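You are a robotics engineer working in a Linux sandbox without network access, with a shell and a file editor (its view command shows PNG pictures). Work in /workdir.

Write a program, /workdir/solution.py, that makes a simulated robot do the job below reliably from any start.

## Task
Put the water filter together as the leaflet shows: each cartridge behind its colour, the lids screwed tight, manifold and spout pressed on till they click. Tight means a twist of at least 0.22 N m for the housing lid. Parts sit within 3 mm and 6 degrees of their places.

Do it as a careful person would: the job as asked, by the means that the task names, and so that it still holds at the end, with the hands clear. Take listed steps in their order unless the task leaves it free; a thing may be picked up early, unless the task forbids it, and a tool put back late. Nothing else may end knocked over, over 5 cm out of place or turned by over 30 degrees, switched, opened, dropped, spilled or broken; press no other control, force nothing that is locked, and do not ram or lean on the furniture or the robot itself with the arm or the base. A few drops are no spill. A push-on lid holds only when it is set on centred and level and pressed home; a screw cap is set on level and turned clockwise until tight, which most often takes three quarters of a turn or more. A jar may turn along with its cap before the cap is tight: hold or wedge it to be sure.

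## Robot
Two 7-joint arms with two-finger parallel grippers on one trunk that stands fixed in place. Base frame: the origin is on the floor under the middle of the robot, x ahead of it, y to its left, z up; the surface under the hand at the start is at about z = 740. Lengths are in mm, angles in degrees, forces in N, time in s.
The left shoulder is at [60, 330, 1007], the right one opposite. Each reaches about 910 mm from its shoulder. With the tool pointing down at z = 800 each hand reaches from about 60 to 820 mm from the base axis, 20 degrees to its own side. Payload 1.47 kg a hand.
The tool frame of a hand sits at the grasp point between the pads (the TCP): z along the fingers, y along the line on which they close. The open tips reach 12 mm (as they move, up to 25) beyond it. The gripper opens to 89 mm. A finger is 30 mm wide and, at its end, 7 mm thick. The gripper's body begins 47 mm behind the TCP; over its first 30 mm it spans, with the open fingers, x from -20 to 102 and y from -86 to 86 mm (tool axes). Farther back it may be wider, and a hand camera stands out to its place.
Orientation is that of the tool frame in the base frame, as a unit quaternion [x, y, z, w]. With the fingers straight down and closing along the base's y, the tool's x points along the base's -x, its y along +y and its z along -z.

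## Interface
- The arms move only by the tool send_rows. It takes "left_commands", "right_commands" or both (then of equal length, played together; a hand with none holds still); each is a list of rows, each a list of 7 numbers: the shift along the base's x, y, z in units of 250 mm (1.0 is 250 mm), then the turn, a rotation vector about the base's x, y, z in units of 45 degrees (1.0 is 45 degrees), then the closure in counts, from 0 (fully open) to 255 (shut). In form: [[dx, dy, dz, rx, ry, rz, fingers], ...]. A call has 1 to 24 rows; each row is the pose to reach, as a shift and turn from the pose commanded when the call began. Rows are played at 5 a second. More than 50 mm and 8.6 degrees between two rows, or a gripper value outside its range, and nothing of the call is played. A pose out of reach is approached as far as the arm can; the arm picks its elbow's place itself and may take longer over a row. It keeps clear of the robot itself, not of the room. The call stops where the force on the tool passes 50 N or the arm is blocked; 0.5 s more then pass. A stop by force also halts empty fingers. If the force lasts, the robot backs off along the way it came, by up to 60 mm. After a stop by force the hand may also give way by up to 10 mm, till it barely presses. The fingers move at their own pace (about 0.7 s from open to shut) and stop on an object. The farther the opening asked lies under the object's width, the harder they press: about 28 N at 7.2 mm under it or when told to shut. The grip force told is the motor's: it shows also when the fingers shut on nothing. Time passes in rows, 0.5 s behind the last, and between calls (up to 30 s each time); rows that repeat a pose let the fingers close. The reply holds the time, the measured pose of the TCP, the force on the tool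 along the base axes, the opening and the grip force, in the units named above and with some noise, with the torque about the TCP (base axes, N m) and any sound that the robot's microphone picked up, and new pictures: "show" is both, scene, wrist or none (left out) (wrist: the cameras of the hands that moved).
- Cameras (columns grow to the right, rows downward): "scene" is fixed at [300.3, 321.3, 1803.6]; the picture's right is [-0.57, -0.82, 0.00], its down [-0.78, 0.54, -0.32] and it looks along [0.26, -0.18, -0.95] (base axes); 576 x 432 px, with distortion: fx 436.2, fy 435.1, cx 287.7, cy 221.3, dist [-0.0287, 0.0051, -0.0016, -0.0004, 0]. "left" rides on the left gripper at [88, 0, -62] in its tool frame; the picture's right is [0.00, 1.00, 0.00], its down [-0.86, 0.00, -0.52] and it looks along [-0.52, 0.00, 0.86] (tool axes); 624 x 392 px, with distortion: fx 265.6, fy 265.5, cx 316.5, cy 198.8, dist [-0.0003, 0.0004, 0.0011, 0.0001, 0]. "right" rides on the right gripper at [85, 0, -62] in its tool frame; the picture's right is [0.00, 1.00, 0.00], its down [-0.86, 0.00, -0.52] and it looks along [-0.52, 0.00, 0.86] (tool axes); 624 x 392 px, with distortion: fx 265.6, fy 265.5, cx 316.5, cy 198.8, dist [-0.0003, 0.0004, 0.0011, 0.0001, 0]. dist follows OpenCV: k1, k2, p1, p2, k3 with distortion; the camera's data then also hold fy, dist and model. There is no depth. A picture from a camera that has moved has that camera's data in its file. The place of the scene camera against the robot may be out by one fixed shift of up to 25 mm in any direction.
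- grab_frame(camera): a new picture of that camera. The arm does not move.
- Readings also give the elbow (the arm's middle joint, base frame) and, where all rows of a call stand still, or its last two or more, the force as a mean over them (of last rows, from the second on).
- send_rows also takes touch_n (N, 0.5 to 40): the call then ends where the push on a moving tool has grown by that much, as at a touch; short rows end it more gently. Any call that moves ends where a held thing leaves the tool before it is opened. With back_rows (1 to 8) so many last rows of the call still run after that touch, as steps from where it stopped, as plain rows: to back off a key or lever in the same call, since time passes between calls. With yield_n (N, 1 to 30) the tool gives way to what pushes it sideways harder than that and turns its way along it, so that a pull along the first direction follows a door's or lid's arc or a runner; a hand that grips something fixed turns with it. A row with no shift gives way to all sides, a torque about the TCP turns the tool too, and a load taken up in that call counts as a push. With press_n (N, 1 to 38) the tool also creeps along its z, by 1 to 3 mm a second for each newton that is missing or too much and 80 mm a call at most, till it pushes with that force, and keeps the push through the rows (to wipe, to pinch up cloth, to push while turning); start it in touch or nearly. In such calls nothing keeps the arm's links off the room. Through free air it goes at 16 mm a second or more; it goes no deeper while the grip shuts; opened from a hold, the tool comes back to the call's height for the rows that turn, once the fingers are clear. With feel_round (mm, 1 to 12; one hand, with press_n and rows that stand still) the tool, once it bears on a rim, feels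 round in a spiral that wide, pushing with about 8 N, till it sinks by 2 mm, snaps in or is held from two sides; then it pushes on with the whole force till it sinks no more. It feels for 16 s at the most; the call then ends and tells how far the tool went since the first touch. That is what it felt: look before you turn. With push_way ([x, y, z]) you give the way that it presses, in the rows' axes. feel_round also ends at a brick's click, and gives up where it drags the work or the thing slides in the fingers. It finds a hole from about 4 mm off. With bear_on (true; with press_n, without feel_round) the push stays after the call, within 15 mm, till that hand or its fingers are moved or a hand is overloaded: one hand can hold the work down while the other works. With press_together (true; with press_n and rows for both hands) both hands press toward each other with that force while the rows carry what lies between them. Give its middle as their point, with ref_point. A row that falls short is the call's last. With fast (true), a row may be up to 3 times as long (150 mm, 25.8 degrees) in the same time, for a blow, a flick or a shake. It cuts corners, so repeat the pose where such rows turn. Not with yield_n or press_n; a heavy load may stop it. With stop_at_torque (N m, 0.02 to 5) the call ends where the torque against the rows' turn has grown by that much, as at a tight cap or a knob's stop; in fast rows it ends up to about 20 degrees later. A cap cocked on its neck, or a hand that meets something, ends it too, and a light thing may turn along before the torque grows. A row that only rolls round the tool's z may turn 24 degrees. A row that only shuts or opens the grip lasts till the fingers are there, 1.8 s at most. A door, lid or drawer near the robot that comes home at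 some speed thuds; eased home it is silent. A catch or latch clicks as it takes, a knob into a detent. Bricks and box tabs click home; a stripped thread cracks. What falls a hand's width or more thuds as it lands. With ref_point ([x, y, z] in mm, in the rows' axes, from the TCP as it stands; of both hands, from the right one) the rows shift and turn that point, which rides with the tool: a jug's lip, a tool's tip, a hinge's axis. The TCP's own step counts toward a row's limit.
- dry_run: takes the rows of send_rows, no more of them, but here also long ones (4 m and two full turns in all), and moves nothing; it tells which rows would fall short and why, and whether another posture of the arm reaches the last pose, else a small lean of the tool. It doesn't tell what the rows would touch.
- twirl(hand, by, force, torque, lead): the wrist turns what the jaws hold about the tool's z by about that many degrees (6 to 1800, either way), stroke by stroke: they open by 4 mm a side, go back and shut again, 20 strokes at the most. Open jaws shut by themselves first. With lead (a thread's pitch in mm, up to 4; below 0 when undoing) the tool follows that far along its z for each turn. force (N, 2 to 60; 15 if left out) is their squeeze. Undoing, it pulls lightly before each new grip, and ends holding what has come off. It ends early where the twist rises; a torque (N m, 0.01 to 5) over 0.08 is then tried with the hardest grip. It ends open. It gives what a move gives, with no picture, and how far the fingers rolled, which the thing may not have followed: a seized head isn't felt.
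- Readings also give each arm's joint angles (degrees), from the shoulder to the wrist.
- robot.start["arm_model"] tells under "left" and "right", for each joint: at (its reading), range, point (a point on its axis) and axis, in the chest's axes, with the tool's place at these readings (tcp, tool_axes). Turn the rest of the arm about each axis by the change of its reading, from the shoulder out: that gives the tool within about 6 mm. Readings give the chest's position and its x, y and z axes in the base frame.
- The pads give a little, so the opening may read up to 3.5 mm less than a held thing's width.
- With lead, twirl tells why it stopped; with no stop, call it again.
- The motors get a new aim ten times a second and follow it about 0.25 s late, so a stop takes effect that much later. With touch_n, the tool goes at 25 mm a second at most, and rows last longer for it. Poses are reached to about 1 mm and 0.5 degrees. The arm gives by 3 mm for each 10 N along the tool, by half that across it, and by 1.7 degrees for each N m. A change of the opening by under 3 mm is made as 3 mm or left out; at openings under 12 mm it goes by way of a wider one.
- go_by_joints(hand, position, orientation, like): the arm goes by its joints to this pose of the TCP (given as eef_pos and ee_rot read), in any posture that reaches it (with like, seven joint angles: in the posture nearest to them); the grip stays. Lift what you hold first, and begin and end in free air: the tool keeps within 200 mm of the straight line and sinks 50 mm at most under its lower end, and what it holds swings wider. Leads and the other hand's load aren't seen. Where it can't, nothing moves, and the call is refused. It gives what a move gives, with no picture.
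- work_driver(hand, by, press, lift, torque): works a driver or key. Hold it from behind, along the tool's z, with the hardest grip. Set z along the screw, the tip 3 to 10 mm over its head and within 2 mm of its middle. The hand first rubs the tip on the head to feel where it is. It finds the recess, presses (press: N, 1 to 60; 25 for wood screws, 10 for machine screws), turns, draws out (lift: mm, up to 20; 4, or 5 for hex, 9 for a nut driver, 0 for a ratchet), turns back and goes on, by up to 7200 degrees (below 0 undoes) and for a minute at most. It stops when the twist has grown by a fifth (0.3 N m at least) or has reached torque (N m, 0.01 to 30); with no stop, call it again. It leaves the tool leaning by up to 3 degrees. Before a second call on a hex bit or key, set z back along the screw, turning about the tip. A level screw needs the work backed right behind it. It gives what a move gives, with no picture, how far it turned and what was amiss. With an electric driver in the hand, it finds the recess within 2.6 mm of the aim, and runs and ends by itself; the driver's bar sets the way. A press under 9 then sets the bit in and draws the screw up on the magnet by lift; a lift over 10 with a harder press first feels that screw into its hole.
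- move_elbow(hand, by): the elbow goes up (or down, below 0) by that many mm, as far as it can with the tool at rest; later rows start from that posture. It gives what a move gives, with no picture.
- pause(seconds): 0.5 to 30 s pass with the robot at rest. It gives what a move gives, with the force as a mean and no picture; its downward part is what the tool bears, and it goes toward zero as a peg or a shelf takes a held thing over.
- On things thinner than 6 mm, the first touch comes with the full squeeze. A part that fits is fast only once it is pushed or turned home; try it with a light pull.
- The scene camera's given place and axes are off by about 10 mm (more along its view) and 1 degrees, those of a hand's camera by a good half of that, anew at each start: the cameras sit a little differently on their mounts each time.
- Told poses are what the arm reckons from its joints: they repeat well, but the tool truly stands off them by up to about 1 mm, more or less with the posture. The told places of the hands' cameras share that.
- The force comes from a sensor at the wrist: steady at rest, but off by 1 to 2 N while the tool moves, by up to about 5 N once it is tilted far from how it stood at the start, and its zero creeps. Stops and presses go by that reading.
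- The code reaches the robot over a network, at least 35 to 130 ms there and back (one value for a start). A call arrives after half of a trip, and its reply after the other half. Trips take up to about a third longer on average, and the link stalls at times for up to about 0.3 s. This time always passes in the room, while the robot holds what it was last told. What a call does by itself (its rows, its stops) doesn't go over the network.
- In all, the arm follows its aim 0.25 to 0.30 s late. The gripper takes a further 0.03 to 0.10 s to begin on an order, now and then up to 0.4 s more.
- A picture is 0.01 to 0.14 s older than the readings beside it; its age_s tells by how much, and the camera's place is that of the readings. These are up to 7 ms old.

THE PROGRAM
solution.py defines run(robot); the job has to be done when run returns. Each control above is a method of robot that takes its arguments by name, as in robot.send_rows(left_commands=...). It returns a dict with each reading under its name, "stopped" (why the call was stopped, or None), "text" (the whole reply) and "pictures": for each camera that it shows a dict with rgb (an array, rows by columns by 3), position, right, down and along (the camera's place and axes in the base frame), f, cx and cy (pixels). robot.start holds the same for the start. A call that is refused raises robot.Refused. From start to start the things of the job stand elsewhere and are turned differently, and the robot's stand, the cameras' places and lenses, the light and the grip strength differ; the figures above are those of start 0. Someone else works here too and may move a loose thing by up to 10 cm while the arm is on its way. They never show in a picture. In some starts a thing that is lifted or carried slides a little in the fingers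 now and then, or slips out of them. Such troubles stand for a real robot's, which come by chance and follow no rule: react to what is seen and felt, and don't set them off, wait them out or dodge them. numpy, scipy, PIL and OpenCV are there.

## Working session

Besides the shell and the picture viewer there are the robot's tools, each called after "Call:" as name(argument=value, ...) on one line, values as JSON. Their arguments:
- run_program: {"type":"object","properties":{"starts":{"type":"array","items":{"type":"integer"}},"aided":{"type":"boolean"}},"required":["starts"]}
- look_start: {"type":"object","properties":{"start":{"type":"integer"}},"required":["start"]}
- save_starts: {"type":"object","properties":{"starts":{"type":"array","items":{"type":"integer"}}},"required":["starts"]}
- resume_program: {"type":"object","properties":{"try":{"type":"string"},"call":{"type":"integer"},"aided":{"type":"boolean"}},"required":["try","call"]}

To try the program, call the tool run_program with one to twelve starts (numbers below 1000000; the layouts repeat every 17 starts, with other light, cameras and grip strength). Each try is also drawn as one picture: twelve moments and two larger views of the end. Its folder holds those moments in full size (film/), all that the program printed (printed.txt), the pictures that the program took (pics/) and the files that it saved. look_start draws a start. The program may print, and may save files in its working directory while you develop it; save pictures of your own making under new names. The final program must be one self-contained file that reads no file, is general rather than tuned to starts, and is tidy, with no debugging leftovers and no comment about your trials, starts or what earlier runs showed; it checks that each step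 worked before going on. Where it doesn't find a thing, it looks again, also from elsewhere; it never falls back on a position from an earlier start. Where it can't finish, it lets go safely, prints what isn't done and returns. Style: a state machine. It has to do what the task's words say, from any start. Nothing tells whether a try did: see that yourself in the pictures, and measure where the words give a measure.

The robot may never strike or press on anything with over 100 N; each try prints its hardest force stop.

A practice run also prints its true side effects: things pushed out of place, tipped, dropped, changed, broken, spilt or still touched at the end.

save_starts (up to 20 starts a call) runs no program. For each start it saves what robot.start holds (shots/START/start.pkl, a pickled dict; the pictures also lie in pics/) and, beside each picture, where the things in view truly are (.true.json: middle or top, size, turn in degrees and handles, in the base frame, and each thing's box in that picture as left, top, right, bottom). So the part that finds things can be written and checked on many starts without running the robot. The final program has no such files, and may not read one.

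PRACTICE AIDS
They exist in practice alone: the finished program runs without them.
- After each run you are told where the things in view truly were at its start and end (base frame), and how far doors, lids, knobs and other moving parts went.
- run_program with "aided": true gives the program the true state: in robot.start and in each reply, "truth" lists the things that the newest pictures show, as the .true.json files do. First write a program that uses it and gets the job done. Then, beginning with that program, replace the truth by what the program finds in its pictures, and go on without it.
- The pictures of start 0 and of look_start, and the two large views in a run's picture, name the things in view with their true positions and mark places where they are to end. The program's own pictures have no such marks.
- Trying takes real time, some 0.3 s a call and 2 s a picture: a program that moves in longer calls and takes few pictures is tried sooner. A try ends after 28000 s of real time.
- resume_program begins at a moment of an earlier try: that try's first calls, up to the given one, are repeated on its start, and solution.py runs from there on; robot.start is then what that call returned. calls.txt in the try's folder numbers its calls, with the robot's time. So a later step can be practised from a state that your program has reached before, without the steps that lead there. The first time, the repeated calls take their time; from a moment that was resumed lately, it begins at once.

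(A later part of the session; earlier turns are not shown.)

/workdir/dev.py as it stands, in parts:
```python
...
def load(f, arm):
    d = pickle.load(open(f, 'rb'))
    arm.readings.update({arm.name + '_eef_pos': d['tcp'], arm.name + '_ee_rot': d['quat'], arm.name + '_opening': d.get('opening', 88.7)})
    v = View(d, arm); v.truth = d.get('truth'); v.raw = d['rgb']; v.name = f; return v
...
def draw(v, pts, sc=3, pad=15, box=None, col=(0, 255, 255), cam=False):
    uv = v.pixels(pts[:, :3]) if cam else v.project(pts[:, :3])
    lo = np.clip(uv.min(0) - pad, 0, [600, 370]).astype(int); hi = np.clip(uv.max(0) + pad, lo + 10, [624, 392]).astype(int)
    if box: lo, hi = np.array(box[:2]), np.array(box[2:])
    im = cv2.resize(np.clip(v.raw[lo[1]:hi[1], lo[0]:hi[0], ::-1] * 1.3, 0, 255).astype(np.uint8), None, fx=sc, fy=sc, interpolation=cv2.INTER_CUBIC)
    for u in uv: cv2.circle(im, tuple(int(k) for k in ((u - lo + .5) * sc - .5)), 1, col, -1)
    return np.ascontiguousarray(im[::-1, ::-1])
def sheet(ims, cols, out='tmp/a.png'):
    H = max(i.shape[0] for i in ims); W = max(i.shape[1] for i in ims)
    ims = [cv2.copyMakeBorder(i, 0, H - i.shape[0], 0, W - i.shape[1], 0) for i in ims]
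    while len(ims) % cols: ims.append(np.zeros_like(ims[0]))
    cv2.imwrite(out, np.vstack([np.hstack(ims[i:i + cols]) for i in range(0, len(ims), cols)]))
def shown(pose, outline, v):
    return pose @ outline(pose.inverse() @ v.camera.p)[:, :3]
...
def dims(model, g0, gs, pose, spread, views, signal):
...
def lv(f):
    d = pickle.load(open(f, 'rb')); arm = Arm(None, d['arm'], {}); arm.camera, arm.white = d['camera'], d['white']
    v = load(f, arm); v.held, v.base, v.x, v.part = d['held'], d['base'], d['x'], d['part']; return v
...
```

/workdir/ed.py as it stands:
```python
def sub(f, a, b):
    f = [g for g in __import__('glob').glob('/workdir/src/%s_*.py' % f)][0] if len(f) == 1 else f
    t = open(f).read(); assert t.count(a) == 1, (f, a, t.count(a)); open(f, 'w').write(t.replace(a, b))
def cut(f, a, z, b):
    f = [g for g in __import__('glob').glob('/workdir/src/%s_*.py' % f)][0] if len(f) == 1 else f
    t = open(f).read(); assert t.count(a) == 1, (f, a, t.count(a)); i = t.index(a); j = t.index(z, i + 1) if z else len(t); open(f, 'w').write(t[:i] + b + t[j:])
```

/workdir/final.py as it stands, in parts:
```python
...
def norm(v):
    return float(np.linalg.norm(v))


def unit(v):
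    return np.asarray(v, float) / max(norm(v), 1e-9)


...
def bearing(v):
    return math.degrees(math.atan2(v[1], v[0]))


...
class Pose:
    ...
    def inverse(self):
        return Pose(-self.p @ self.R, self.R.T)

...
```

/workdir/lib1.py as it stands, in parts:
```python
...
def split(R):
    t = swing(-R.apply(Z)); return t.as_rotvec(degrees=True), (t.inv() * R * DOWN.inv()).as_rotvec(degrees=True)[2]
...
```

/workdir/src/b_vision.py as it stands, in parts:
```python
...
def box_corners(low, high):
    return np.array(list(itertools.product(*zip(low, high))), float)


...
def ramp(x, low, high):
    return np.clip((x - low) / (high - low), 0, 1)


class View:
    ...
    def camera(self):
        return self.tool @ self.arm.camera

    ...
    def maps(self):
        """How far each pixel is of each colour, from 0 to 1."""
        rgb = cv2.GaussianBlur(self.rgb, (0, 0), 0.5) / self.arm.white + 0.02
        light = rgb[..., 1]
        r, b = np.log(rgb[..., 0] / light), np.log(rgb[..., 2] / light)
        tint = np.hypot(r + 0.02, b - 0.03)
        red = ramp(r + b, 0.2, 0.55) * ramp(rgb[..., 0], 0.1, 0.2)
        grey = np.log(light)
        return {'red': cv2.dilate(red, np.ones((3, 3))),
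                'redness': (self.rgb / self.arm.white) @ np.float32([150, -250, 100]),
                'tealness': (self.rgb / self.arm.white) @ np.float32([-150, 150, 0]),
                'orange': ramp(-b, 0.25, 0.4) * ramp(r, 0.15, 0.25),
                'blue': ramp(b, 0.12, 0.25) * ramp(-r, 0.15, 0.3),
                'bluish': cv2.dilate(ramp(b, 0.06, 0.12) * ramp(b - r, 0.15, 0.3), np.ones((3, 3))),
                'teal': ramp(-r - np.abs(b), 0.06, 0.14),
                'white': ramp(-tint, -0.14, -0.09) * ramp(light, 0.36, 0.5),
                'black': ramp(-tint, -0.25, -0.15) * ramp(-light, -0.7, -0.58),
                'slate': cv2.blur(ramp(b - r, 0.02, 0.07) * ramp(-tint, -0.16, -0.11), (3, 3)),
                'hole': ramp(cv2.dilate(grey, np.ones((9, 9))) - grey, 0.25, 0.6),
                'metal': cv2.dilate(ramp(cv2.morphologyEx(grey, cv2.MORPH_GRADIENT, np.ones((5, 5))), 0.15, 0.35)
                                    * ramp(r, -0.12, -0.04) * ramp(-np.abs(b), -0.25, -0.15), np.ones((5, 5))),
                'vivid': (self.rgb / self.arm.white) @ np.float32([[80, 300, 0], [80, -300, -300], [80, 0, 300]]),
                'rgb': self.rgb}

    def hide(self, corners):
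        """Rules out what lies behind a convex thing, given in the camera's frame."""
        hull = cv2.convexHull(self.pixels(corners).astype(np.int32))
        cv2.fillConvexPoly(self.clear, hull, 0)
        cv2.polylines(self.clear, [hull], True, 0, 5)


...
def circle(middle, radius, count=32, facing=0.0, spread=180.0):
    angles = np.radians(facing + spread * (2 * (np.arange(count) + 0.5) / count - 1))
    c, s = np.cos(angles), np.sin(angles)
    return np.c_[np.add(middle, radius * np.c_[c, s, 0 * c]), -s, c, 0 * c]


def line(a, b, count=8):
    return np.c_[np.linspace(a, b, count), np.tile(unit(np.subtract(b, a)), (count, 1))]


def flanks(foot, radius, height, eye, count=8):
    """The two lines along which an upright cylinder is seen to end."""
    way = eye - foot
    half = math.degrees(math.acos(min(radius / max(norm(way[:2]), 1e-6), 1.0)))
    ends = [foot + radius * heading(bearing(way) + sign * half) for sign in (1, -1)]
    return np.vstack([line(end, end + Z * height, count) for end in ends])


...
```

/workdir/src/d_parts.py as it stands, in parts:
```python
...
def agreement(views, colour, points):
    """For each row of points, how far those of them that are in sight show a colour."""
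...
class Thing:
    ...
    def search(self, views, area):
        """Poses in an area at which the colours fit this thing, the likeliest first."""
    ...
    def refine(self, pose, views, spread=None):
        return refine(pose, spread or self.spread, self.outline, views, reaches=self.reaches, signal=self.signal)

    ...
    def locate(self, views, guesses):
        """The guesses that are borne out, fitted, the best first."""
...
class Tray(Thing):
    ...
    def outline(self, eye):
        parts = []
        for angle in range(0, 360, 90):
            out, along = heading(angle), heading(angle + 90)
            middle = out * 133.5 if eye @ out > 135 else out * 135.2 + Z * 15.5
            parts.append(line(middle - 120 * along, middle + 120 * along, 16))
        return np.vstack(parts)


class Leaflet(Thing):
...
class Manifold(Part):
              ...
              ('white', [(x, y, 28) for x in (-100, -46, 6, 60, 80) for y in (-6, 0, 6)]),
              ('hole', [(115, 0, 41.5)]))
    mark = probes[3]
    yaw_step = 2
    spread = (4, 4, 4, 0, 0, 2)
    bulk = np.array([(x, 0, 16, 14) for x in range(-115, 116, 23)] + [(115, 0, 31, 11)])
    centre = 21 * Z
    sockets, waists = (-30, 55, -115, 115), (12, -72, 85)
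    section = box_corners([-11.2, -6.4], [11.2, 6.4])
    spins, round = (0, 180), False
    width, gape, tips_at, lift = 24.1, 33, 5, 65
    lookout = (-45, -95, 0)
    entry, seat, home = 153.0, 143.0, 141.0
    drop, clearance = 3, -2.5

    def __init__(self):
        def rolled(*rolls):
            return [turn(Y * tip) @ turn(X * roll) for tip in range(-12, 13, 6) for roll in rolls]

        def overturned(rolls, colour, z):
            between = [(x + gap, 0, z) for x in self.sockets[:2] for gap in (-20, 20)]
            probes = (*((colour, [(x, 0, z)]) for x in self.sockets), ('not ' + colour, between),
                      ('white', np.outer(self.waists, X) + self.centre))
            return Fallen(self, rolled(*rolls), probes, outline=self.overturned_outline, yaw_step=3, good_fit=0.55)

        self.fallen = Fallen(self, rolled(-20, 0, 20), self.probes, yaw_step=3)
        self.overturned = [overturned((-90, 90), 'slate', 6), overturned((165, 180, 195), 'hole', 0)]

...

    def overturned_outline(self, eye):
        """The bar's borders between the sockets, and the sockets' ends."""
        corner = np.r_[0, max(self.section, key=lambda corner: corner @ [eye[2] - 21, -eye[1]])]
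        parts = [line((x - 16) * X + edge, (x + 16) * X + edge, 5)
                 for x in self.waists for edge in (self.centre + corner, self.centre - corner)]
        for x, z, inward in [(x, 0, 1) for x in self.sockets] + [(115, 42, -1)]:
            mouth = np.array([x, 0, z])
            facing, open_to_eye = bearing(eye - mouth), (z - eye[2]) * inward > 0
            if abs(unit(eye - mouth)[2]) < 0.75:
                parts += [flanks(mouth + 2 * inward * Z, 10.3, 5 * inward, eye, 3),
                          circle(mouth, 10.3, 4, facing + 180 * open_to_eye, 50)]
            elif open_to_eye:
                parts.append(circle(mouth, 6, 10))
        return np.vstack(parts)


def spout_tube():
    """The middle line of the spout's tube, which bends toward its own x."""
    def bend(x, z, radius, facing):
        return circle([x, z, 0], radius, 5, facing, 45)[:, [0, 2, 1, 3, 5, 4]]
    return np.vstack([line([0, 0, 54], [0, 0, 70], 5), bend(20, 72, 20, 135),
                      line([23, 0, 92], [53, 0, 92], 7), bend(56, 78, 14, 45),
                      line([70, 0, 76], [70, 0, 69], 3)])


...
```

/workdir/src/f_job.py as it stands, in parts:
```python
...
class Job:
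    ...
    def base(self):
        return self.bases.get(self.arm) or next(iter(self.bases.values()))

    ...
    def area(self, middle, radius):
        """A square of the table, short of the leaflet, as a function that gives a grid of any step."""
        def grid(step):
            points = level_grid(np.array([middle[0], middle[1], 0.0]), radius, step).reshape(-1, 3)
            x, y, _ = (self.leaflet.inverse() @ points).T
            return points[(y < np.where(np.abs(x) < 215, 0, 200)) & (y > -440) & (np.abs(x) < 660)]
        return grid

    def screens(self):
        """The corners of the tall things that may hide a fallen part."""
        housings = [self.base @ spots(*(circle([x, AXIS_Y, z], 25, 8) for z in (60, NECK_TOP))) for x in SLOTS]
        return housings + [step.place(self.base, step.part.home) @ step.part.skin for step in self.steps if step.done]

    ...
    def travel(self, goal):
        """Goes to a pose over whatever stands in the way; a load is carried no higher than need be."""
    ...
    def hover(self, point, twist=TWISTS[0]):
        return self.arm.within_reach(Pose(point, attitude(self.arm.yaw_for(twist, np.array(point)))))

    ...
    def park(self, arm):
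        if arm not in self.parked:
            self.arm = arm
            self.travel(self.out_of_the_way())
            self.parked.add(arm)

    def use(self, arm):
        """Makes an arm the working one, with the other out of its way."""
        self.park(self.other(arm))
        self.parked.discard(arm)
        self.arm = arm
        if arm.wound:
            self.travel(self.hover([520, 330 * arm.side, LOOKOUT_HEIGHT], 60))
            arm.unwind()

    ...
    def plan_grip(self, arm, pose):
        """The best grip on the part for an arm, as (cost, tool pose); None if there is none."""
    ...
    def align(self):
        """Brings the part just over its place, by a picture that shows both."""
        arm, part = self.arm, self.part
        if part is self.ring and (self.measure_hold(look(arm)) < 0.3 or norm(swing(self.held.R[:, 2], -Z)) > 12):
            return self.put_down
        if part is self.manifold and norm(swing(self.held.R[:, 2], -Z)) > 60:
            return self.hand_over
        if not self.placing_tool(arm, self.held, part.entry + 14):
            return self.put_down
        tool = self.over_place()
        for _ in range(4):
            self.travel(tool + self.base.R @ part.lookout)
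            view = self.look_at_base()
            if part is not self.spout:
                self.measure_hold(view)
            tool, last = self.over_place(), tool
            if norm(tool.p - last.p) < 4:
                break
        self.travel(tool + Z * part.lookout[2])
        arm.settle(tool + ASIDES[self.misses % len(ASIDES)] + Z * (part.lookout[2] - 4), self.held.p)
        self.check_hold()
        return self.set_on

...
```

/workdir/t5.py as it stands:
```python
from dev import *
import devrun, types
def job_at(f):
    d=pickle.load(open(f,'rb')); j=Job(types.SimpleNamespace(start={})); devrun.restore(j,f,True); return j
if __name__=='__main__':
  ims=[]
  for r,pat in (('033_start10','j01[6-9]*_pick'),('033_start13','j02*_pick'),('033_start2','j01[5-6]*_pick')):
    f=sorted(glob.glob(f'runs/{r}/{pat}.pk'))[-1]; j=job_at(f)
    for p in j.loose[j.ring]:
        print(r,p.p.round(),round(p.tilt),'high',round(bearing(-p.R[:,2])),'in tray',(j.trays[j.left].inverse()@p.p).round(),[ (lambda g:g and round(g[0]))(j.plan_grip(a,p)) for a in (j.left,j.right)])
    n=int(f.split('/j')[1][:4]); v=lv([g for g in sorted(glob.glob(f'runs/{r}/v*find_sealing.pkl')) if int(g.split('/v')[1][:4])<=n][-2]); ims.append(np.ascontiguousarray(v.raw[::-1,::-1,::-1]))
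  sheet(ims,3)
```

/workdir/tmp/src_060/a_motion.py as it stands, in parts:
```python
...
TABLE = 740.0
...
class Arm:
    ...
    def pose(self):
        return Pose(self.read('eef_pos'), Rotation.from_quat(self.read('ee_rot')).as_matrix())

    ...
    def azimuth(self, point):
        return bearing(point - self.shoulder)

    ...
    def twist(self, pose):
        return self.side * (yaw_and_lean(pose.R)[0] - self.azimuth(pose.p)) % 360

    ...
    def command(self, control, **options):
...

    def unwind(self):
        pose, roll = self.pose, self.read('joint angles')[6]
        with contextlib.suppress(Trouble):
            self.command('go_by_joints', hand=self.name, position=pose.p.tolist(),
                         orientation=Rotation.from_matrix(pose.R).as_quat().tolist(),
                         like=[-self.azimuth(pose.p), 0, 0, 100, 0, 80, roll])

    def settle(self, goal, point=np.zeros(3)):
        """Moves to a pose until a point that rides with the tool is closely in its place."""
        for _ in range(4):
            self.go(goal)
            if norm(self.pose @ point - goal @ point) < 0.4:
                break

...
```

```bash
cd /workdir && for d in runs/06[6-9]_start*; do echo "== $d"; grep -v "hold \[\|foot\|posture" $d/log.txt | cut -c1-130 | tr '\n' '|' | cut -c1-1100; echo; done
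```

```text
== runs/066_start60
resume /workdir/runs/061_start60/j0155_seek.pk 0.3000000000000682|#0 0s seek [manifold]|   loose [([339.0, 215.0, 753.0], 92, 'err [ 0.3 -0.2  0.4] tilt 92.2/90')]|#11 486s find [manifold]|   TROUBLE it is not where it was seen left [302.7 279.6 879.5] 88.8|   > manifold: it is not where it was seen|#22 529s recover [manifold]|#24 543s find [manifold]|   left [ 487.9 -161.7  746. ] err [ 169.9 -372.7   15. ] tilt 0.0/90|#24 543s sweep [manifold]|#49 604s find [manifold]|   TROUBLE it is not where it was seen left [301.9 278.7 882.4] 88.8|   > manifold: it is not where it was seen|#57 644s recover [manifold]|#59 658s find [manifold]|   left [ 487.9 -161.7  746. ] err [ 169.9 -372.7   15. ] tilt 0.0/90|#59 658s sweep [manifold]|#82 717s find [manifold]|   TROUBLE it is not where it was seen left [302.7 278.5 880.3] 88.8|   > manifold: it is not where it was seen|#90 756s recover [manifold]|#92 770s find [manifold]|   TROUBLE it is not where it was seen left [435.6 105.2 961.3] 88.8|   > manifold: it is not where it was seen|#103 796s recover [manifold]|#105 811s find [manifold]|   TROU

== runs/067_start63
resume /workdir/runs/061_start63/j0166_seek.pk 0.3732050807568009|#0 0s seek [manifold]|   loose [([457.0, 94.0, 753.0], 84, 'err [ 0.  -0.8 -0. ] tilt 84.3/83')]|#9 505s find [manifold]|   left [457.6  93.8 752.4] err [ 0.2 -0.8  0.1] tilt 82.7/83|#18 541s pick [manifold]|   tool [436.8  86.  770.6] lean [ 2.3  7.  -0. ] twist 111 opening 15.2 held [-12.3 -21.   15.3]|#32 574s align [manifold]|#32 574s hand_over [manifold]|#41 600s put_down [manifold]|#47 612s find [manifold]|   right [ 516.  -217.6  746. ] err [ 0.  -0.6  0. ] tilt 0.0/0|#53 625s pick [manifold]|   tool [ 516.  -217.6  775.3] lean [ 0. -0.  0.] twist 90 opening 24.0 held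 [-0.8  0.  29.3]|#66 644s align [manifold]|#73 655s set_on [manifold]|#77 661s press [manifold]|   #83 heard snap ([0.5, -0.2, 1.0], [-3.6, -3.2, 17.7])|#86 671s check [manifold]|   q 0.67 off [ 1.8 -0.2  1. ] err [ 0.9 -1.   1. ] tilt 2.1/0 high 268|#90 678s finish [manifold]|   > The water filter is put together.|

== runs/068_start67
resume /workdir/runs/061_start67/j0155_seek.pk 0.6359173603116501|#0 0s seek [manifold]|   loose [([423.0, 146.0, 782.0], 86, 'err [ 0.7 -0.4  1.6] tilt 86.3/90')]|#11 488s find [manifold]|   left [421.9 145.9 783.3] err [-0.1 -0.3  0.1] tilt 93.3/90|#20 525s pick [manifold]|#20 525s drag [manifold]|   #28 send_rows stopped: stopped in row 1 (left hand): the arm was blocked (arm near the robot's body); the commanded pose is now|#31 567s find [manifold]|   #32 short 120.7, 152.0, 90.6, -62.1, -175.3] left_elbow: [219.0, 462.1, 1222.1] left hand out of reach, approached as far as th|   TROUBLE the arm did not get through left [386.6 115.9 947.9] 0.0|   > manifold: the arm did not get through|#32 569s recover [manifold]|   #34 short 120.4, 151.8, 90.3, -63.5, -175.6] left_elbow: [224.1, 462.9, 1217.1] left hand out of reach, approached as far as th|#34 571s find [manifold]|   #35 short 120.4, 151.8, 90.3, -63.5, -175.6] left_elbow: [224.1, 462.9, 1217.1] left hand out of reach, approached as far as th|   TROUBLE the arm did not get through left [386.5 116.1 949.4] 32.8|   > manifold: th

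== runs/069_start51
resume /workdir/runs/060_start51/j0374_seek.pk 0.6690415759823121|#0 0s seek [manifold]|   loose [([624.0, -55.0, 784.0], 178, 'err [ 1.5 -2.3 -1.1] tilt 178.1/178')]|#9 815s find [manifold]|   left [622.1 -53.5 785.5] err [ 0.4 -1.3  0.5] tilt 177.7/178|#18 850s pick [manifold]|   TROUBLE it is not where it was seen left [618.3 -64.7 826.1] 88.4|   > manifold: it is not where it was seen|#22 868s recover [manifold]|#24 871s find [manifold]|   left [622.3 -53.9 785.8] err [ 0.3 -1.6  0.8] tilt 178.0/178|#34 896s pick [manifold]|   TROUBLE it is not where it was seen left [617.4 -65.3 825.7] 88.4|   > manifold: it is not where it was seen|#38 913s recover [manifold]|#40 916s find [manifold]|   left [622.  -54.  785.5] err [ 0.2 -1.8  0.5] tilt 177.9/178|#48 934s pick [manifold]|   TROUBLE it is not where it was seen left [617.  -65.6 825.9] 88.4|   > manifold: it is not where it was seen|#52 951s recover [manifold]|#54 954s find [manifold]|   left [622.  -53.8 785.7] err [ 0.2 -1.6  0.8] tilt 177.8/178|#62 972s pick [manifold]|   TROUBLE it is not where it was seen left [617.  -65.2 8
```

```bash
cd /workdir && sed -n 6,16p runs/068_start67/log.txt | cut -c1-260; tail -3 runs/068_start67/log.txt | cut -c1-200; cat > t24.py <<'E'
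from t18 import *
import t5
ims=[]
for r,pat in (('066_start60','v001[2-9]_find*'),('069_start51','v002[01]_pick*')):
    job=t5.job_at(sorted(glob.glob(f'runs/{r}/j*_find.pk'))[0]); M=job.manifold; p=job.loose[M][0]
    fs=sorted(glob.glob(f'runs/{r}/v*_find*'))[:4]+sorted(glob.glob(f'runs/{r}/v*_pick*'))[:1]
    vs=[lv(f) for f in fs]; A=M.overturned[int(p.tilt>130)]
    for view, screen in itertools.product(vs, job.screens()): view.hide(view.camera.inverse() @ screen)
    q,Q=A.refine(p,vs[:4]); print(r,Q,[round(float(agreement(vs[:4],c,(q@pts)[None])[0]),1) for c,pts in A.probes],[round(A.refine(q,[v],(1,)*6)[1],2) for v in vs], len(A.search(vs[:4],job.area(p.p,140))))
    for v in (vs[:3] if '60' in r else vs[2:]): ims.append(draw(v,shown(q,M.overturned_outline,v),sc=1 if '60' in r else 1,box=(0,0,624,392)))
sheet(ims,3)
E
python t24.py
```

```text
   left [421.9 145.9 783.3] err [-0.1 -0.3  0.1] tilt 93.3/90
#20 525s pick [manifold]
#20 525s drag [manifold]
   #28 send_rows stopped: stopped in row 1 (left hand): the arm was blocked (arm near the robot's body); the commanded pose is now the m 
#31 567s find [manifold]
   #32 short 120.7, 152.0, 90.6, -62.1, -175.3] left_elbow: [219.0, 462.1, 1222.1] left hand out of reach, approached as far as the arm can: row 5 (row 5: joint 7 at its end (1 is at the shoulder); short by 28.0 m
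   TROUBLE the arm did not get through left [386.6 115.9 947.9] 0.0
   > manifold: the arm did not get through
#32 569s recover [manifold]
   #33 posture left [-52.4, 48.4, 120.7, 152.0, 90.6, -62.1, -175.3]
   #34 short 120.4, 151.8, 90.3, -63.5, -175.6] left_elbow: [224.1, 462.9, 1217.1] left hand out of reach, approached as far as the arm can: row 1 (row 1: joint 7 at its end (1 is at the shoulder); short by 4.0 mm
   #75 short 121.4, 150.4, 90.0, -73.0, -175.2] left_elbow: [250.1, 461.9, 1194.1] left hand out of reach, approached as far as the arm can: row 1 (row 1: joint 7 at its end (1 is at the shoulder); sh
   #76 short 121.5, 150.5, 90.0, -73.1, -175.2] left_elbow: [248.8, 462.8, 1194.0] left hand out of reach, approached as far as the arm can: row 1 (row 1: joint 7 at its end (1 is at the shoulder); sh
   > Not done: manifold
066_start60 0.7886435331230284 [0.4, 0.6, 0.5, 0.3, 1.0, 1.0] [np.float64(0.76), np.float64(0.81), np.float64(0.9), np.float64(0.8)] 8
069_start51 0.6723549488054608 [1.0, 1.0, 1.0, 1.0, 1.0, 1.0] [np.float64(0.8), np.float64(0.69), np.float64(0.67), np.float64(0.6), np.float64(0.45)] 1
```

View /workdir/tmp/a.png

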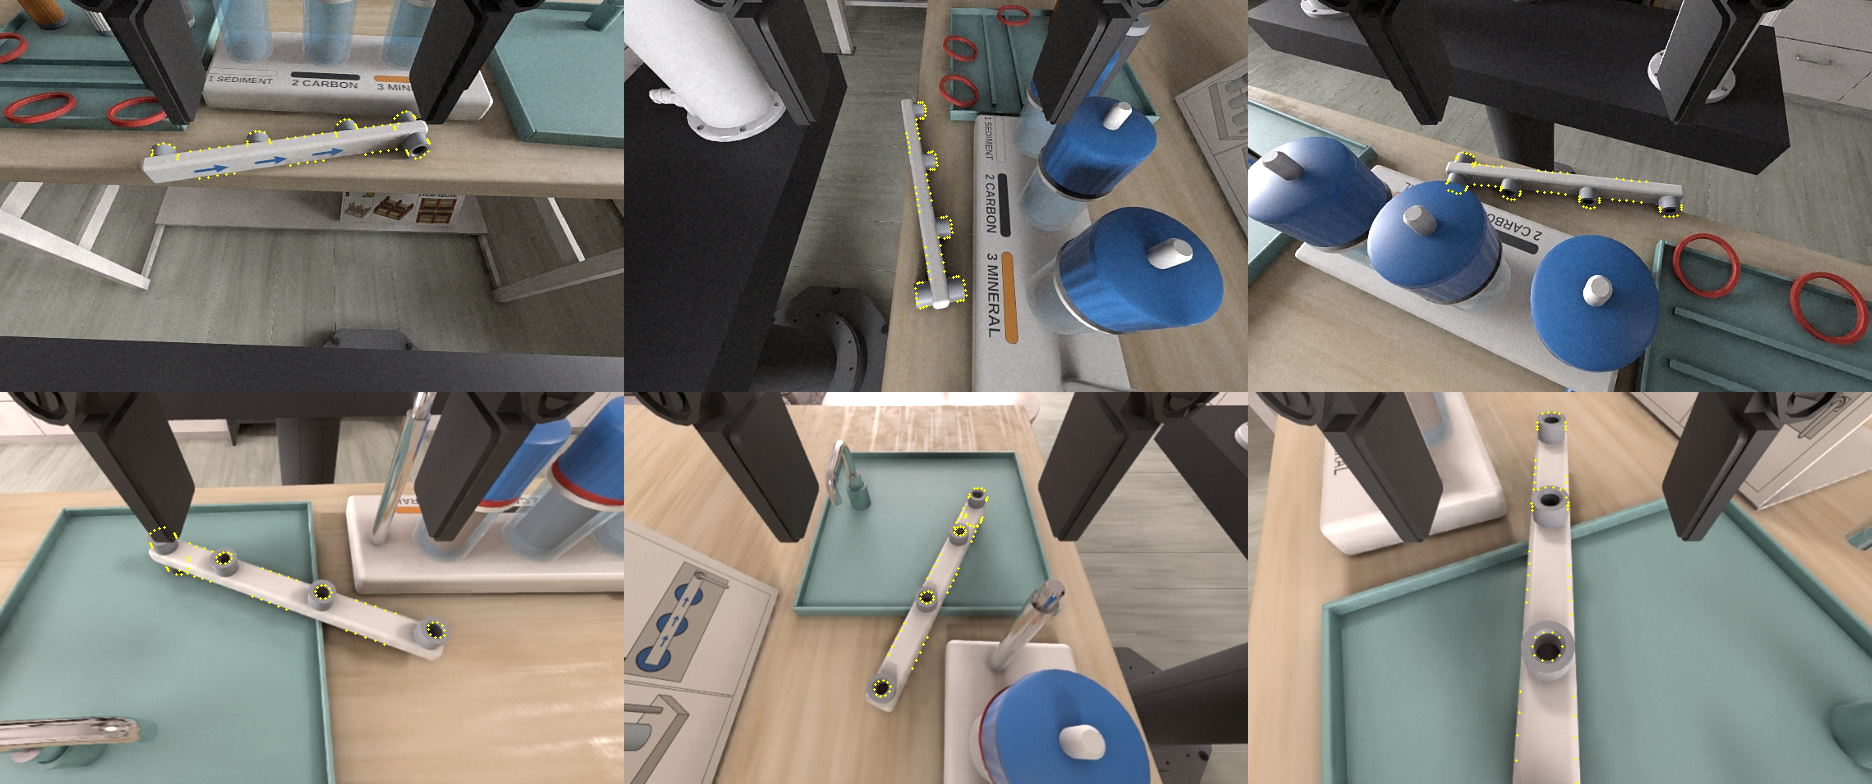

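```bash
cd /workdir && cat > t25.py <<'E'
from t18 import *
import t5
R=('064_start58','065_start66','066_start60','067_start63','068_start67','069_start51')
def case(r):
    job=t5.job_at(sorted(glob.glob(f'runs/{r}/j*_find.pk'))[0]); M=job.manifold; p=job.loose[M][0]
    fs=sorted(glob.glob(f'runs/{r}/v*_find*'))[:4]+sorted(glob.glob(f'runs/{r}/v*_pick*'))[:1]
    vs=[lv(f) for f in fs]; A=M.overturned[int(p.tilt>130)]
    for view, screen in itertools.product(vs, job.screens()): view.hide(view.camera.inverse() @ screen)
    return job,M,A,p,vs
def model(g,eye):
    hy,hz,rr,rs,rh,zc,z0=g; c=np.array([0,0,zc])
    w=unit([0,eye[2]-21,-eye[1]]); corner=np.sign(w)*[0,hy-rr,hz-rr]+rr*w
    parts=[line((x-16)*X+e,(x+16)*X+e,5) for x in (12,-72,85) for e in (c+corner,c-corner)]
    for x,z,inward in [(x,0,1) for x in (-30,55,-115,115)]:
        mouth=np.array([x,0,z]); facing,op=bearing(eye-mouth),(z-eye[2])*inward>0; m=mouth+Z*z0
        if abs(unit(eye-mouth)[2])<.75: parts+=[flanks(m+2*Z,rs,5,eye,3),circle(m,rs,4,facing+180*op,50)]
        elif op: parts.append(circle(m,rh,10))
    return np.vstack(parts)
if __name__=='__main__':
  for r in R:
    job,M,A,p,vs=case(r); q,Q=A.refine(p,vs)
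    g,_,qq=dims(model,[11.85,7,1.5,10.3,6,21,0],[1,1,1,1,1,.01,1],q,(2,2,2,2,2,2),vs,'vivid'); print(r,round(Q,2),round(qq,2),g.round(2))
E
python t25.py
```

```text
064_start58 0.72 0.94 [25.2  8.  24.4 10.5  6.  21.   0.4]
065_start66 0.68 0.84 [ 10.8 -11.7 -24.2  10.7   5.5  21.    1.2]
066_start60 0.79 0.95 [10.1  7.4  0.9 10.6  6.  21.   0.5]
067_start63 0.77 0.94 [13.3  7.7  6.7 10.5  6.  21.   0.5]
068_start67 0.68 0.85 [11.3  7.5  2.8 10.7  6.  21.   0.6]
069_start51 0.63 0.9 [12.5 15.2 15.2 10.4  5.3 21.   1.2]
```

```bash
cd /workdir && cat > e.py <<'E'
from ed import *
cut('d','''    def overturned_outline''','''def spout_tube''','''    def overturned_outline(self, eye):
        """The bar's borders between the sockets, and the sockets' mouths."""
        aside = unit(np.cross(eye - self.centre, X))
        border = np.sign(aside) * [0, 9.35, 4.9] + 2.5 * aside
        parts = [line((x - 16) * X + edge, (x + 16) * X + edge, 5)
                 for x in self.waists for edge in (self.centre + border, self.centre - border)]
        for x, z, outward in [(x, 0.7, -1) for x in self.sockets] + [(115, 41.5, 1)]:
            mouth = np.array([x, 0, z])
            openness = outward * unit(eye - mouth)[2]
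            if openness > 0.75:
                parts.append(circle(mouth, 5.4, 10))
            elif openness > -0.6:
                parts += [flanks(mouth - 2 * outward * Z, 10.55, -5 * outward, eye, 3),
                          circle(mouth, 10.55, 4, bearing(eye - mouth) + 180 * (openness > 0), 50)]
        return np.vstack(parts)


''')
sub('d','''    section = box_corners([-11.2, -6.4], [11.2, 6.4])
''','')
sub('b',"""'slate': cv2.blur(ramp(b - r, 0.02, 0.07) * ramp(-tint, -0.16, -0.11), (3, 3)),""","""'slate': cv2.dilate(cv2.blur(ramp(b - r, 0.02, 0.07) * ramp(-tint, -0.16, -0.11), (3, 3)),
                                    np.ones((5, 5))),""")
sub('d',"'slate', 6)","'slate', 4)")
E
python e.py; cat > t26.py <<'E'
from t25 import *
for r in R:
    job,M,A,p,vs=case(r); q,Q=A.refine(p,vs[:4]); F=A.locate(vs[:4],A.search(vs[:4],job.area(p.p,140)))
    print(r,round(Q,2),[round(float(agreement(vs[:4],c,(q@pts)[None])[0]),1) for c,pts in A.probes],[round(float(A.refine(q,[v],(1,)*6)[1]),2) for v in vs],[round(M.gap(f,q),1) for f in F])
E
python t26.py; python t16.py '061_*,060_start51' manifold | cut -c1-170
```

```text
064_start58 0.85 [0.9, 1.0, 1.0, 1.0, 1.0, 0.9] [0.72, 0.9, 0.78, 0.94, 0.71] [0.0]
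065_start66 0.76 [1.0, 1.0, 1.0, 1.0, 0.9, 1.0] [0.96, 0.59, 0.6, 0.76, 0.63] [0.0]
066_start60 0.92 [0.9, 0.9, 0.9, 0.5, 1.0, 1.0] [0.8, 0.95, 0.95, 0.95] [0.0]
067_start63 0.88 [1.0, 0.9, 0.9, 0.8, 1.0, 0.9] [0.8, 0.93, 0.9, 0.91, 0.93] [0.0]
068_start67 0.79 [0.8, 0.7, 0.8, 0.8, 1.0, 1.0] [0.61, 0.82, 0.57, 0.91] [0.0, 81.2]
069_start51 0.91 [1.0, 1.0, 1.0, 1.0, 1.0, 1.0] [0.99, 0.84, 1.0, 0.9, 0.47] [0.0]
060_start51/j0374_seek.pk manifold [((622.0, -53.0, 764.0), 178, 122)] 13s [(2, 178)]
060_start51/j0383_sweep.pk manifold [((622.0, -53.0, 764.0), 178, 202)] 9s [(1, 178)]
061_start58/j0156_seek.pk manifold [((475.0, 5.0, 752.0), 90, 33)] 15s [(1, 89)]
061_start60/j0155_seek.pk manifold [((318.0, 211.0, 752.0), 90, 37)] 19s [(1, 90)]
061_start63/j0166_seek.pk manifold [((437.0, 99.0, 755.0), 83, 64)] 16s [(1, 82), (312, 90)]
061_start64/j0160_seek.pk manifold [((489.0, 30.0, 752.0), 90, 33)] 13s [(1, 89)]
061_start66/j0177_seek.pk manifold [((590.0, 8.0, 764.0), 177, 38)] 11s [(1, 178)]
061_start67/j0155_seek.pk manifold [((443.0, 146.0, 782.0), 90, 36)] 16s [(0, 90)]
061_start69/j0161_seek.pk manifold [((518.0, -112.0, 787.0), 10, 27)] 15s [(2, 10)]
```

```bash
cd /workdir && cat > e.py <<'E'
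from ed import *
cut('d','''        aside = unit(np.cross(eye - self.centre, X))
''','''        for x, z, outward in''','''        parts = []
        for along in (X, -X):
            edge = self.centre
            for _ in range(2):
                aside = unit(np.cross(eye - edge, along))
                edge = self.centre + np.sign(aside) * [0, 9.35, 4.9] + 2.5 * aside
            parts += [line(edge + (x - 16) * X, edge + (x + 16) * X, 5) for x in self.waists]
''')
E
python e.py; python t26.py; grep -n "send_rows\|go_by" runs/068_start67/calls.txt | sed -n 1,3p; python - <<'E'
import t5,glob
from dev import *
job=t5.job_at(sorted(glob.glob('runs/068_start67/j*_drag.pk'))[0]); print(job.chosen.p, job.base.p, job.base.inverse()@job.chosen.p, job.chosen.R.round(2))
d=pickle.load(open(sorted(glob.glob('runs/068_start67/j*_find.pk'))[1],'rb'))['readings']
print({k:v for k,v in d.items() if k.startswith('left')})
E
```

```text
064_start58 0.84 [0.9, 1.0, 1.0, 1.0, 1.0, 0.9] [0.8, 0.9, 0.79, 0.94, 0.88] [0.0]
065_start66 0.75 [1.0, 1.0, 1.0, 1.0, 0.9, 1.0] [0.94, 0.59, 0.76, 0.76, 0.72] [0.0]
066_start60 0.92 [0.9, 0.9, 0.9, 0.5, 1.0, 1.0] [0.8, 0.95, 0.95, 0.95] [0.0]
067_start63 0.87 [1.0, 0.9, 0.9, 0.8, 1.0, 0.9] [0.78, 0.93, 0.91, 0.94, 0.9] [0.0]
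068_start67 0.77 [0.8, 0.7, 0.8, 0.8, 1.0, 1.0] [0.63, 0.82, 0.6, 0.91] [0.0, 81.2]
069_start51 0.9 [1.0, 1.0, 1.0, 1.0, 1.0, 1.0] [0.97, 0.86, 1.0, 0.9, 0.81] [0.1]
1:1 3.4 s send_rows
2:2 5.4 s send_rows
3:3 6.3 s send_rows
[421.9 145.9 783.3] [499.3 111.8 740. ] [-33.6 -77.5  43.3] [[-0.  -0.1  1. ]
 [-1.  -0.  -0. ]
 [ 0.  -1.  -0.1]]
{'left_eef_pos': [386.7, 116.0, 835.9], 'left_ee_rot': [-0.491, 0.8, -0.293, 0.18], 'left_ft_force': [-1.3, -0.4, -0.4], 'left_ft_torque': [-0.04, -0.2, 0.11], 'left_opening': 0.0, 'left_gripper_force': 22.0, 'left_joint angles': [-94.1, 1.5, 138.0, 171.7, 22.8, -31.6, -97.3], 'left_elbow': [97.1, 300.9, 1301.1], 'left_mean force': [-0.62, -0.47, -0.26]}
```

View /workdir/runs/068_start67/film.png

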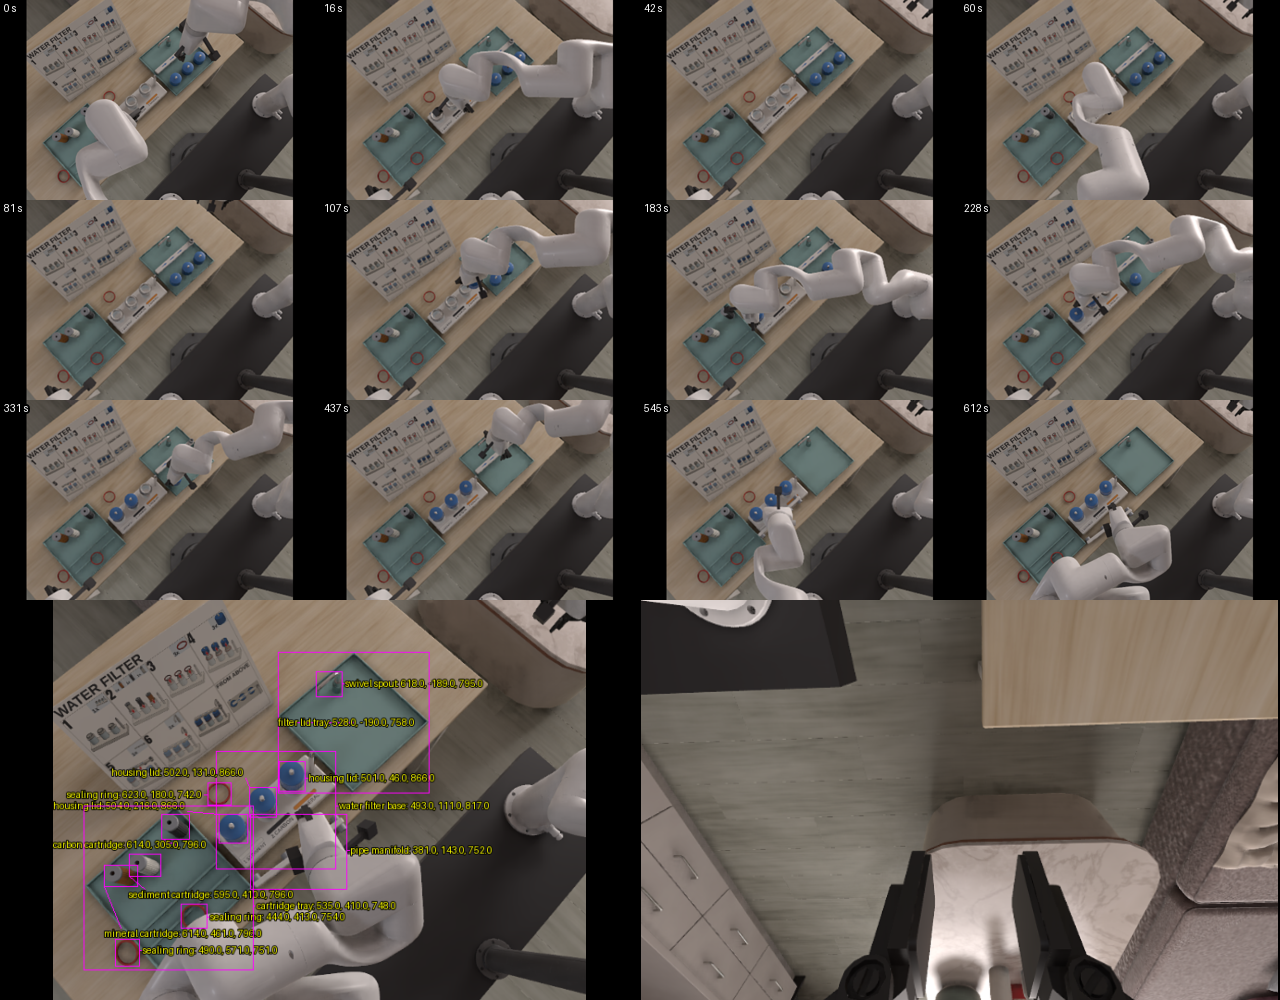

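```bash
cd /workdir && cat > e.py <<'E'
from ed import *
cut('a','''    def unwind(self):''','''    def settle''','''    def unwind(self, goal):
        """Goes to a pose by the joints, in the usual posture."""
        with contextlib.suppress(Trouble):
            self.command('go_by_joints', hand=self.name, position=goal.p.tolist(),
                         orientation=Rotation.from_matrix(goal.R).as_quat().tolist(),
                         like=[-self.azimuth(goal.p), 0, 0, 100, 0, 80, self.twist(goal) - 165])

''')
sub('f','''        self.arm = arm
        if arm.wound:
            self.travel(self.hover([520, 330 * arm.side, LOOKOUT_HEIGHT], 60))
            arm.unwind()
''','''        self.arm = arm
        self.unwind()

    def unwind(self):
        """Gives a wound-up arm its usual posture back, in free air."""
        if self.arm.wound:
            goal = self.hover([520, 330 * self.arm.side, LOOKOUT_HEIGHT], 60)
            with contextlib.suppress(Trouble):
                self.travel(goal)
            if self.arm.pose.p[2] > TABLE + 220:
                self.arm.unwind(goal)
''')
sub('f','''            return self.put_down
        if len(self.bases) < 2:''','''            return self.put_down
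        self.unwind()
        if len(self.bases) < 2:''')
E
python e.py; grep -n "like=" src/*.py tmp/src_060/a_motion.py
```

```text
src/a_motion.py:236:                         like=[-self.azimuth(goal.p), 0, 0, 100, 0, 80, self.twist(goal) - 165])
src/d_parts.py:436:                             (('blue', [(0, 0, 19)]), ('blue', shell)), most_alike=60, twins=end_for_end(38),
tmp/src_060/a_motion.py:236:                         like=[-self.azimuth(pose.p), 0, 0, 100, 0, 80, roll])
```

Call:
resume_program(try="061_start67", call=155, aided=true)

```text
start 67: the program ran to its end; ended at 1046 s after 274 calls; force stops 0; side effects: none; picture: runs/070_start67/film.png
truly, at the start (base frame, mm): water filter base middle [497.0, 112.0, 817.0], turned -90.0 degrees; sediment cartridge middle [595.0, 410.0, 796.0], turned -90.0 degrees; sealing ring middle [490.0, 571.0, 751.0], turned -61.0 degrees; carbon cartridge middle [614.0, 305.0, 796.0], turned 123.0 degrees; sealing ring middle [444.0, 413.0, 754.0], turned -129.0 degrees; mineral cartridge middle [614.0, 461.0, 796.0], turned -96.0 degrees; sealing ring middle [623.0, 180.0, 742.0], turned 117.0 degrees; housing lid middle [455.0, -105.0, 772.0], turned -92.0 degrees; housing lid middle [453.0, -188.0, 772.0], turned -92.0 degrees; housing lid middle [451.0, -271.0, 772.0], turned -92.0 degrees; pipe manifold middle [543.0, -191.0, 767.0], turned -92.0 degrees; swivel spout middle [618.0, -189.0, 795.0], turned 179.0 degrees; filter lid tray middle [528.0, -190.0, 758.0], turned -92.0 degrees; cartridge tray middle [535.0, 410.0, 748.0], turned -90.0 degrees
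truly, at the end (base frame, mm): water filter base middle [493.0, 111.0, 817.0], turned -91.0 degrees; sediment cartridge middle [595.0, 410.0, 796.0], turned -90.0 degrees; sealing ring middle [490.0, 571.0, 751.0], turned -61.0 degrees; carbon cartridge middle [614.0, 305.0, 796.0], turned 123.0 degrees; sealing ring middle [444.0, 413.0, 754.0], turned -129.0 degrees; mineral cartridge middle [614.0, 461.0, 796.0], turned -96.0 degrees; sealing ring middle [623.0, 180.0, 742.0], turned 117.0 degrees; housing lid middle [501.0, 46.0, 866.0], turned 87.0 degrees; housing lid middle [502.0, 131.0, 866.0], turned 128.0 degrees; housing lid middle [504.0, 216.0, 866.0], turned 128.0 degrees; pipe manifold middle [418.0, 149.0, 762.0], turned -89.0 degrees; swivel spout middle [618.0, -189.0, 795.0], turned 179.0 degrees; cartridge tray middle [535.0, 410.0, 748.0], turned -90.0 degrees
```

Call:
resume_program(try="061_start60", call=155, aided=true)

```text
start 60: the program ran to its end; ended at 668 s after 90 calls; force stops 0; side effects: none; picture: runs/071_start60/film.png
truly, at the start (base frame, mm): water filter base middle [435.0, 160.0, 817.0], turned -90.0 degrees; sediment cartridge middle [523.0, 465.0, 796.0], turned 18.0 degrees; sealing ring middle [457.0, 566.0, 758.0], turned 89.0 degrees; carbon cartridge middle [543.0, 377.0, 796.0], turned -89.0 degrees; sealing ring middle [363.0, 465.0, 755.0], turned 149.0 degrees; mineral cartridge middle [535.0, 549.0, 796.0], turned -72.0 degrees; sealing ring middle [361.0, 364.0, 756.0], turned 141.0 degrees; housing lid middle [404.0, -72.0, 772.0], turned -94.0 degrees; housing lid middle [398.0, -155.0, 772.0], turned -94.0 degrees; housing lid middle [392.0, -238.0, 772.0], turned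 -94.0 degrees; pipe manifold middle [488.0, -161.0, 767.0], turned -94.0 degrees; swivel spout middle [563.0, -162.0, 795.0], turned 176.0 degrees; cartridge tray middle [482.0, 459.0, 748.0], turned -89.0 degrees; filter lid tray middle [473.0, -160.0, 758.0], turned -94.0 degrees; water filter leaflet middle [748.0, 163.0, 873.0], turned -94.0 degrees
truly, at the end (base frame, mm): water filter base middle [433.0, 160.0, 817.0], turned -92.0 degrees; sediment cartridge middle [523.0, 465.0, 796.0], turned 18.0 degrees; sealing ring middle [457.0, 566.0, 758.0], turned 89.0 degrees; carbon cartridge middle [543.0, 377.0, 796.0], turned -89.0 degrees; sealing ring middle [363.0, 465.0, 755.0], turned 149.0 degrees; mineral cartridge middle [535.0, 549.0, 796.0], turned -72.0 degrees; sealing ring middle [361.0, 364.0, 756.0], turned 141.0 degrees; housing lid middle [440.0, 95.0, 866.0], turned 84.0 degrees; housing lid middle [443.0, 180.0, 866.0], turned 125.0 degrees; housing lid middle [446.0, 265.0, 866.0], turned 135.0 degrees; pipe manifold middle [442.0, 150.0, 902.0], turned -92.0 degrees; swivel spout middle [563.0, -162.0, 795.0], turned 176.0 degrees; cartridge tray middle [482.0, 459.0, 748.0], turned -89.0 degrees
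```

Call:
resume_program(try="060_start51", call=374, aided=true)

```text
start 51: the program ran to its end; ended at 1066 s after 119 calls; force stops 0; side effects: none; picture: runs/072_start51/film.png
truly, at the start (base frame, mm): water filter base middle [575.0, 155.0, 817.0], turned -92.0 degrees; sediment cartridge middle [714.0, 459.0, 796.0], turned 179.0 degrees; sealing ring middle [535.0, 516.0, 753.0], turned -47.0 degrees; carbon cartridge middle [695.0, 377.0, 796.0], turned -90.0 degrees; sealing ring middle [491.0, 352.0, 754.0], turned 102.0 degrees; mineral cartridge middle [698.0, 625.0, 790.0], turned -11.0 degrees; sealing ring middle [600.0, 359.0, 753.0], turned -48.0 degrees; housing lid middle [560.0, -77.0, 772.0], turned -90.0 degrees; housing lid middle [560.0, -160.0, 772.0], turned -90.0 degrees; housing lid middle [560.0, -243.0, 772.0], turned -90.0 degrees; pipe manifold middle [650.0, -160.0, 767.0], turned -90.0 degrees; swivel spout middle [725.0, -156.0, 795.0], turned -180.0 degrees; filter lid tray middle [635.0, -160.0, 758.0], turned -90.0 degrees
truly, at the end (base frame, mm): water filter base middle [570.0, 156.0, 817.0], turned -92.0 degrees; sediment cartridge middle [583.0, 259.0, 820.0], turned 156.0 degrees; sealing ring middle [579.0, 176.0, 837.0], turned -117.0 degrees; carbon cartridge middle [580.0, 176.0, 820.0], turned -122.0 degrees; sealing ring middle [583.0, 262.0, 837.0], turned 91.0 degrees; mineral cartridge middle [577.0, 91.0, 820.0], turned -61.0 degrees; sealing ring middle [577.0, 89.0, 837.0], turned 150.0 degrees; housing lid middle [583.0, 260.0, 866.0], turned 60.0 degrees; housing lid middle [580.0, 176.0, 866.0], turned 35.0 degrees; housing lid middle [576.0, 91.0, 866.0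], turned 111.0 degrees; pipe manifold middle [579.0, 146.0, 902.0], turned -92.0 degrees; swivel spout middle [725.0, -156.0, 795.0], turned -180.0 degrees; cartridge tray middle [635.0, 460.0, 748.0], turned -90.0 degrees
```

```bash
cd /workdir && cat > st.sh <<'E'
#!/bin/bash
for d in "$@"; do echo "== $d"; grep -E "^#|TROUBLE|stopped|thud|snap|Not done|put together" $d/log.txt | sed -E 's/^#[0-9]+ [0-9]+s //; s/ \[.*//; s/^ +//' | cut -c1-70 | tr '\n' '|' | cut -c1-${N:-700}; echo; done
E
chmod +x st.sh; ./st.sh runs/07[0-2]_start*
```

```text
== runs/070_start67
seek|find|TROUBLE it is not where it was seen left|recover|find|pick|drag|find|pick|TROUBLE the fingers met something on their way down left|recover|find|pick|TROUBLE the fingers met something on their way down left|recover|find|pick|TROUBLE the fingers met something on their way down left|recover|find|pick|TROUBLE the fingers met something on their way down left|recover|find|pick|TROUBLE the fingers met something on their way down left|recover|find|pick|TROUBLE the fingers met something on their way down left|recover|find|pick|TROUBLE the fingers met something on their way down left|recover|find|pick|TROUBLE the fingers met something on their way down left|recover|find|pick|TROUBLE the fing

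== runs/071_start60
seek|find|pick|align|hand_over|put_down|find|pick|align|set_on|press|#82 heard snap ([-0.1, 0.0, 0.4],|check|finish|> The water filter is put together.|

== runs/072_start51
seek|find|pick|align|hand_over|hand_over|put_down|TROUBLE it slipped out of the fingers left|recover|seek|find|pick|align|set_on|lift_off|align|set_on|press|#111 heard snap ([-4.8, 0.2, 19.6],|check|finish|> The water filter is put together.|
```

```bash
cd /workdir && grep -A3 "s find\|s pick" runs/070_start67/log.txt | grep -v "^#\|^--\|>" | sed -n 3,12p | cut -c1-150; cat > t27.py <<'E'
from dev import *
import t5
r='070_start67'
js=sorted(glob.glob(f'runs/{r}/j*_pick.pk')); job=t5.job_at(js[1]); M=job.manifold; p=job.chosen
B=job.base.inverse(); print((B@p).p.round(1),(B@p).R.round(2)); c,tool=job.plan_grip(job.left,[q for q in job.loose[M] if norm(q.p-p.p)<1][0]); print(c,(B@tool).p.round(1),(B@tool).R.round(2))
n=int(js[1].split('/')[-1][1:5])
fs=[f for f in sorted(glob.glob(f'runs/{r}/v*')) if n-8<int(f.split('/')[-1][1:5])<n+8]
sheet([draw(v,shown(p,M.overturned_outline,v),sc=1,box=(0,0,624,392)) for v in map(lv,fs[-3:])],3)
E
python t27.py
```

```text
   #37 posture left [98.3, -11.2, -78.8, 146.2, -137.0, 5.3, 34.5]
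   left [418.  149.2 740. ] err [ 0.   0.2 -1. ] tilt 0.0/1
   TROUBLE the fingers met something on their way down left [418.  154.3 798. ] 33.2
   left [417.6 149.1 740. ] err [-0.4  0.1 -1. ] tilt 0.0/1
   TROUBLE the fingers met something on their way down left [418.  150.6 796.5] 32.3
   left [418.  149.3 740. ] err [-0.   0.3 -1. ] tilt 0.0/1
   TROUBLE the fingers met something on their way down left [418.1 153.8 798.1] 32.3
   left [417.8 149.2 740. ] err [-0.2  0.2 -1. ] tilt 0.0/1
   TROUBLE the fingers met something on their way down left [418.2 153.9 797.9] 32.8
   left [418.1 149.2 740. ] err [ 0.1  0.2 -1. ] tilt 0.0/1
[-36.9 -81.5   0. ] [[ 1. -0.  0.]
 [ 0.  1.  0.]
 [ 0.  0.  1.]]
38.3465103477335 [-41.3 -81.6  32.5] [[ 1.   0.   0.3]
 [ 0.  -1.   0. ]
 [ 0.3  0.  -1. ]]
```

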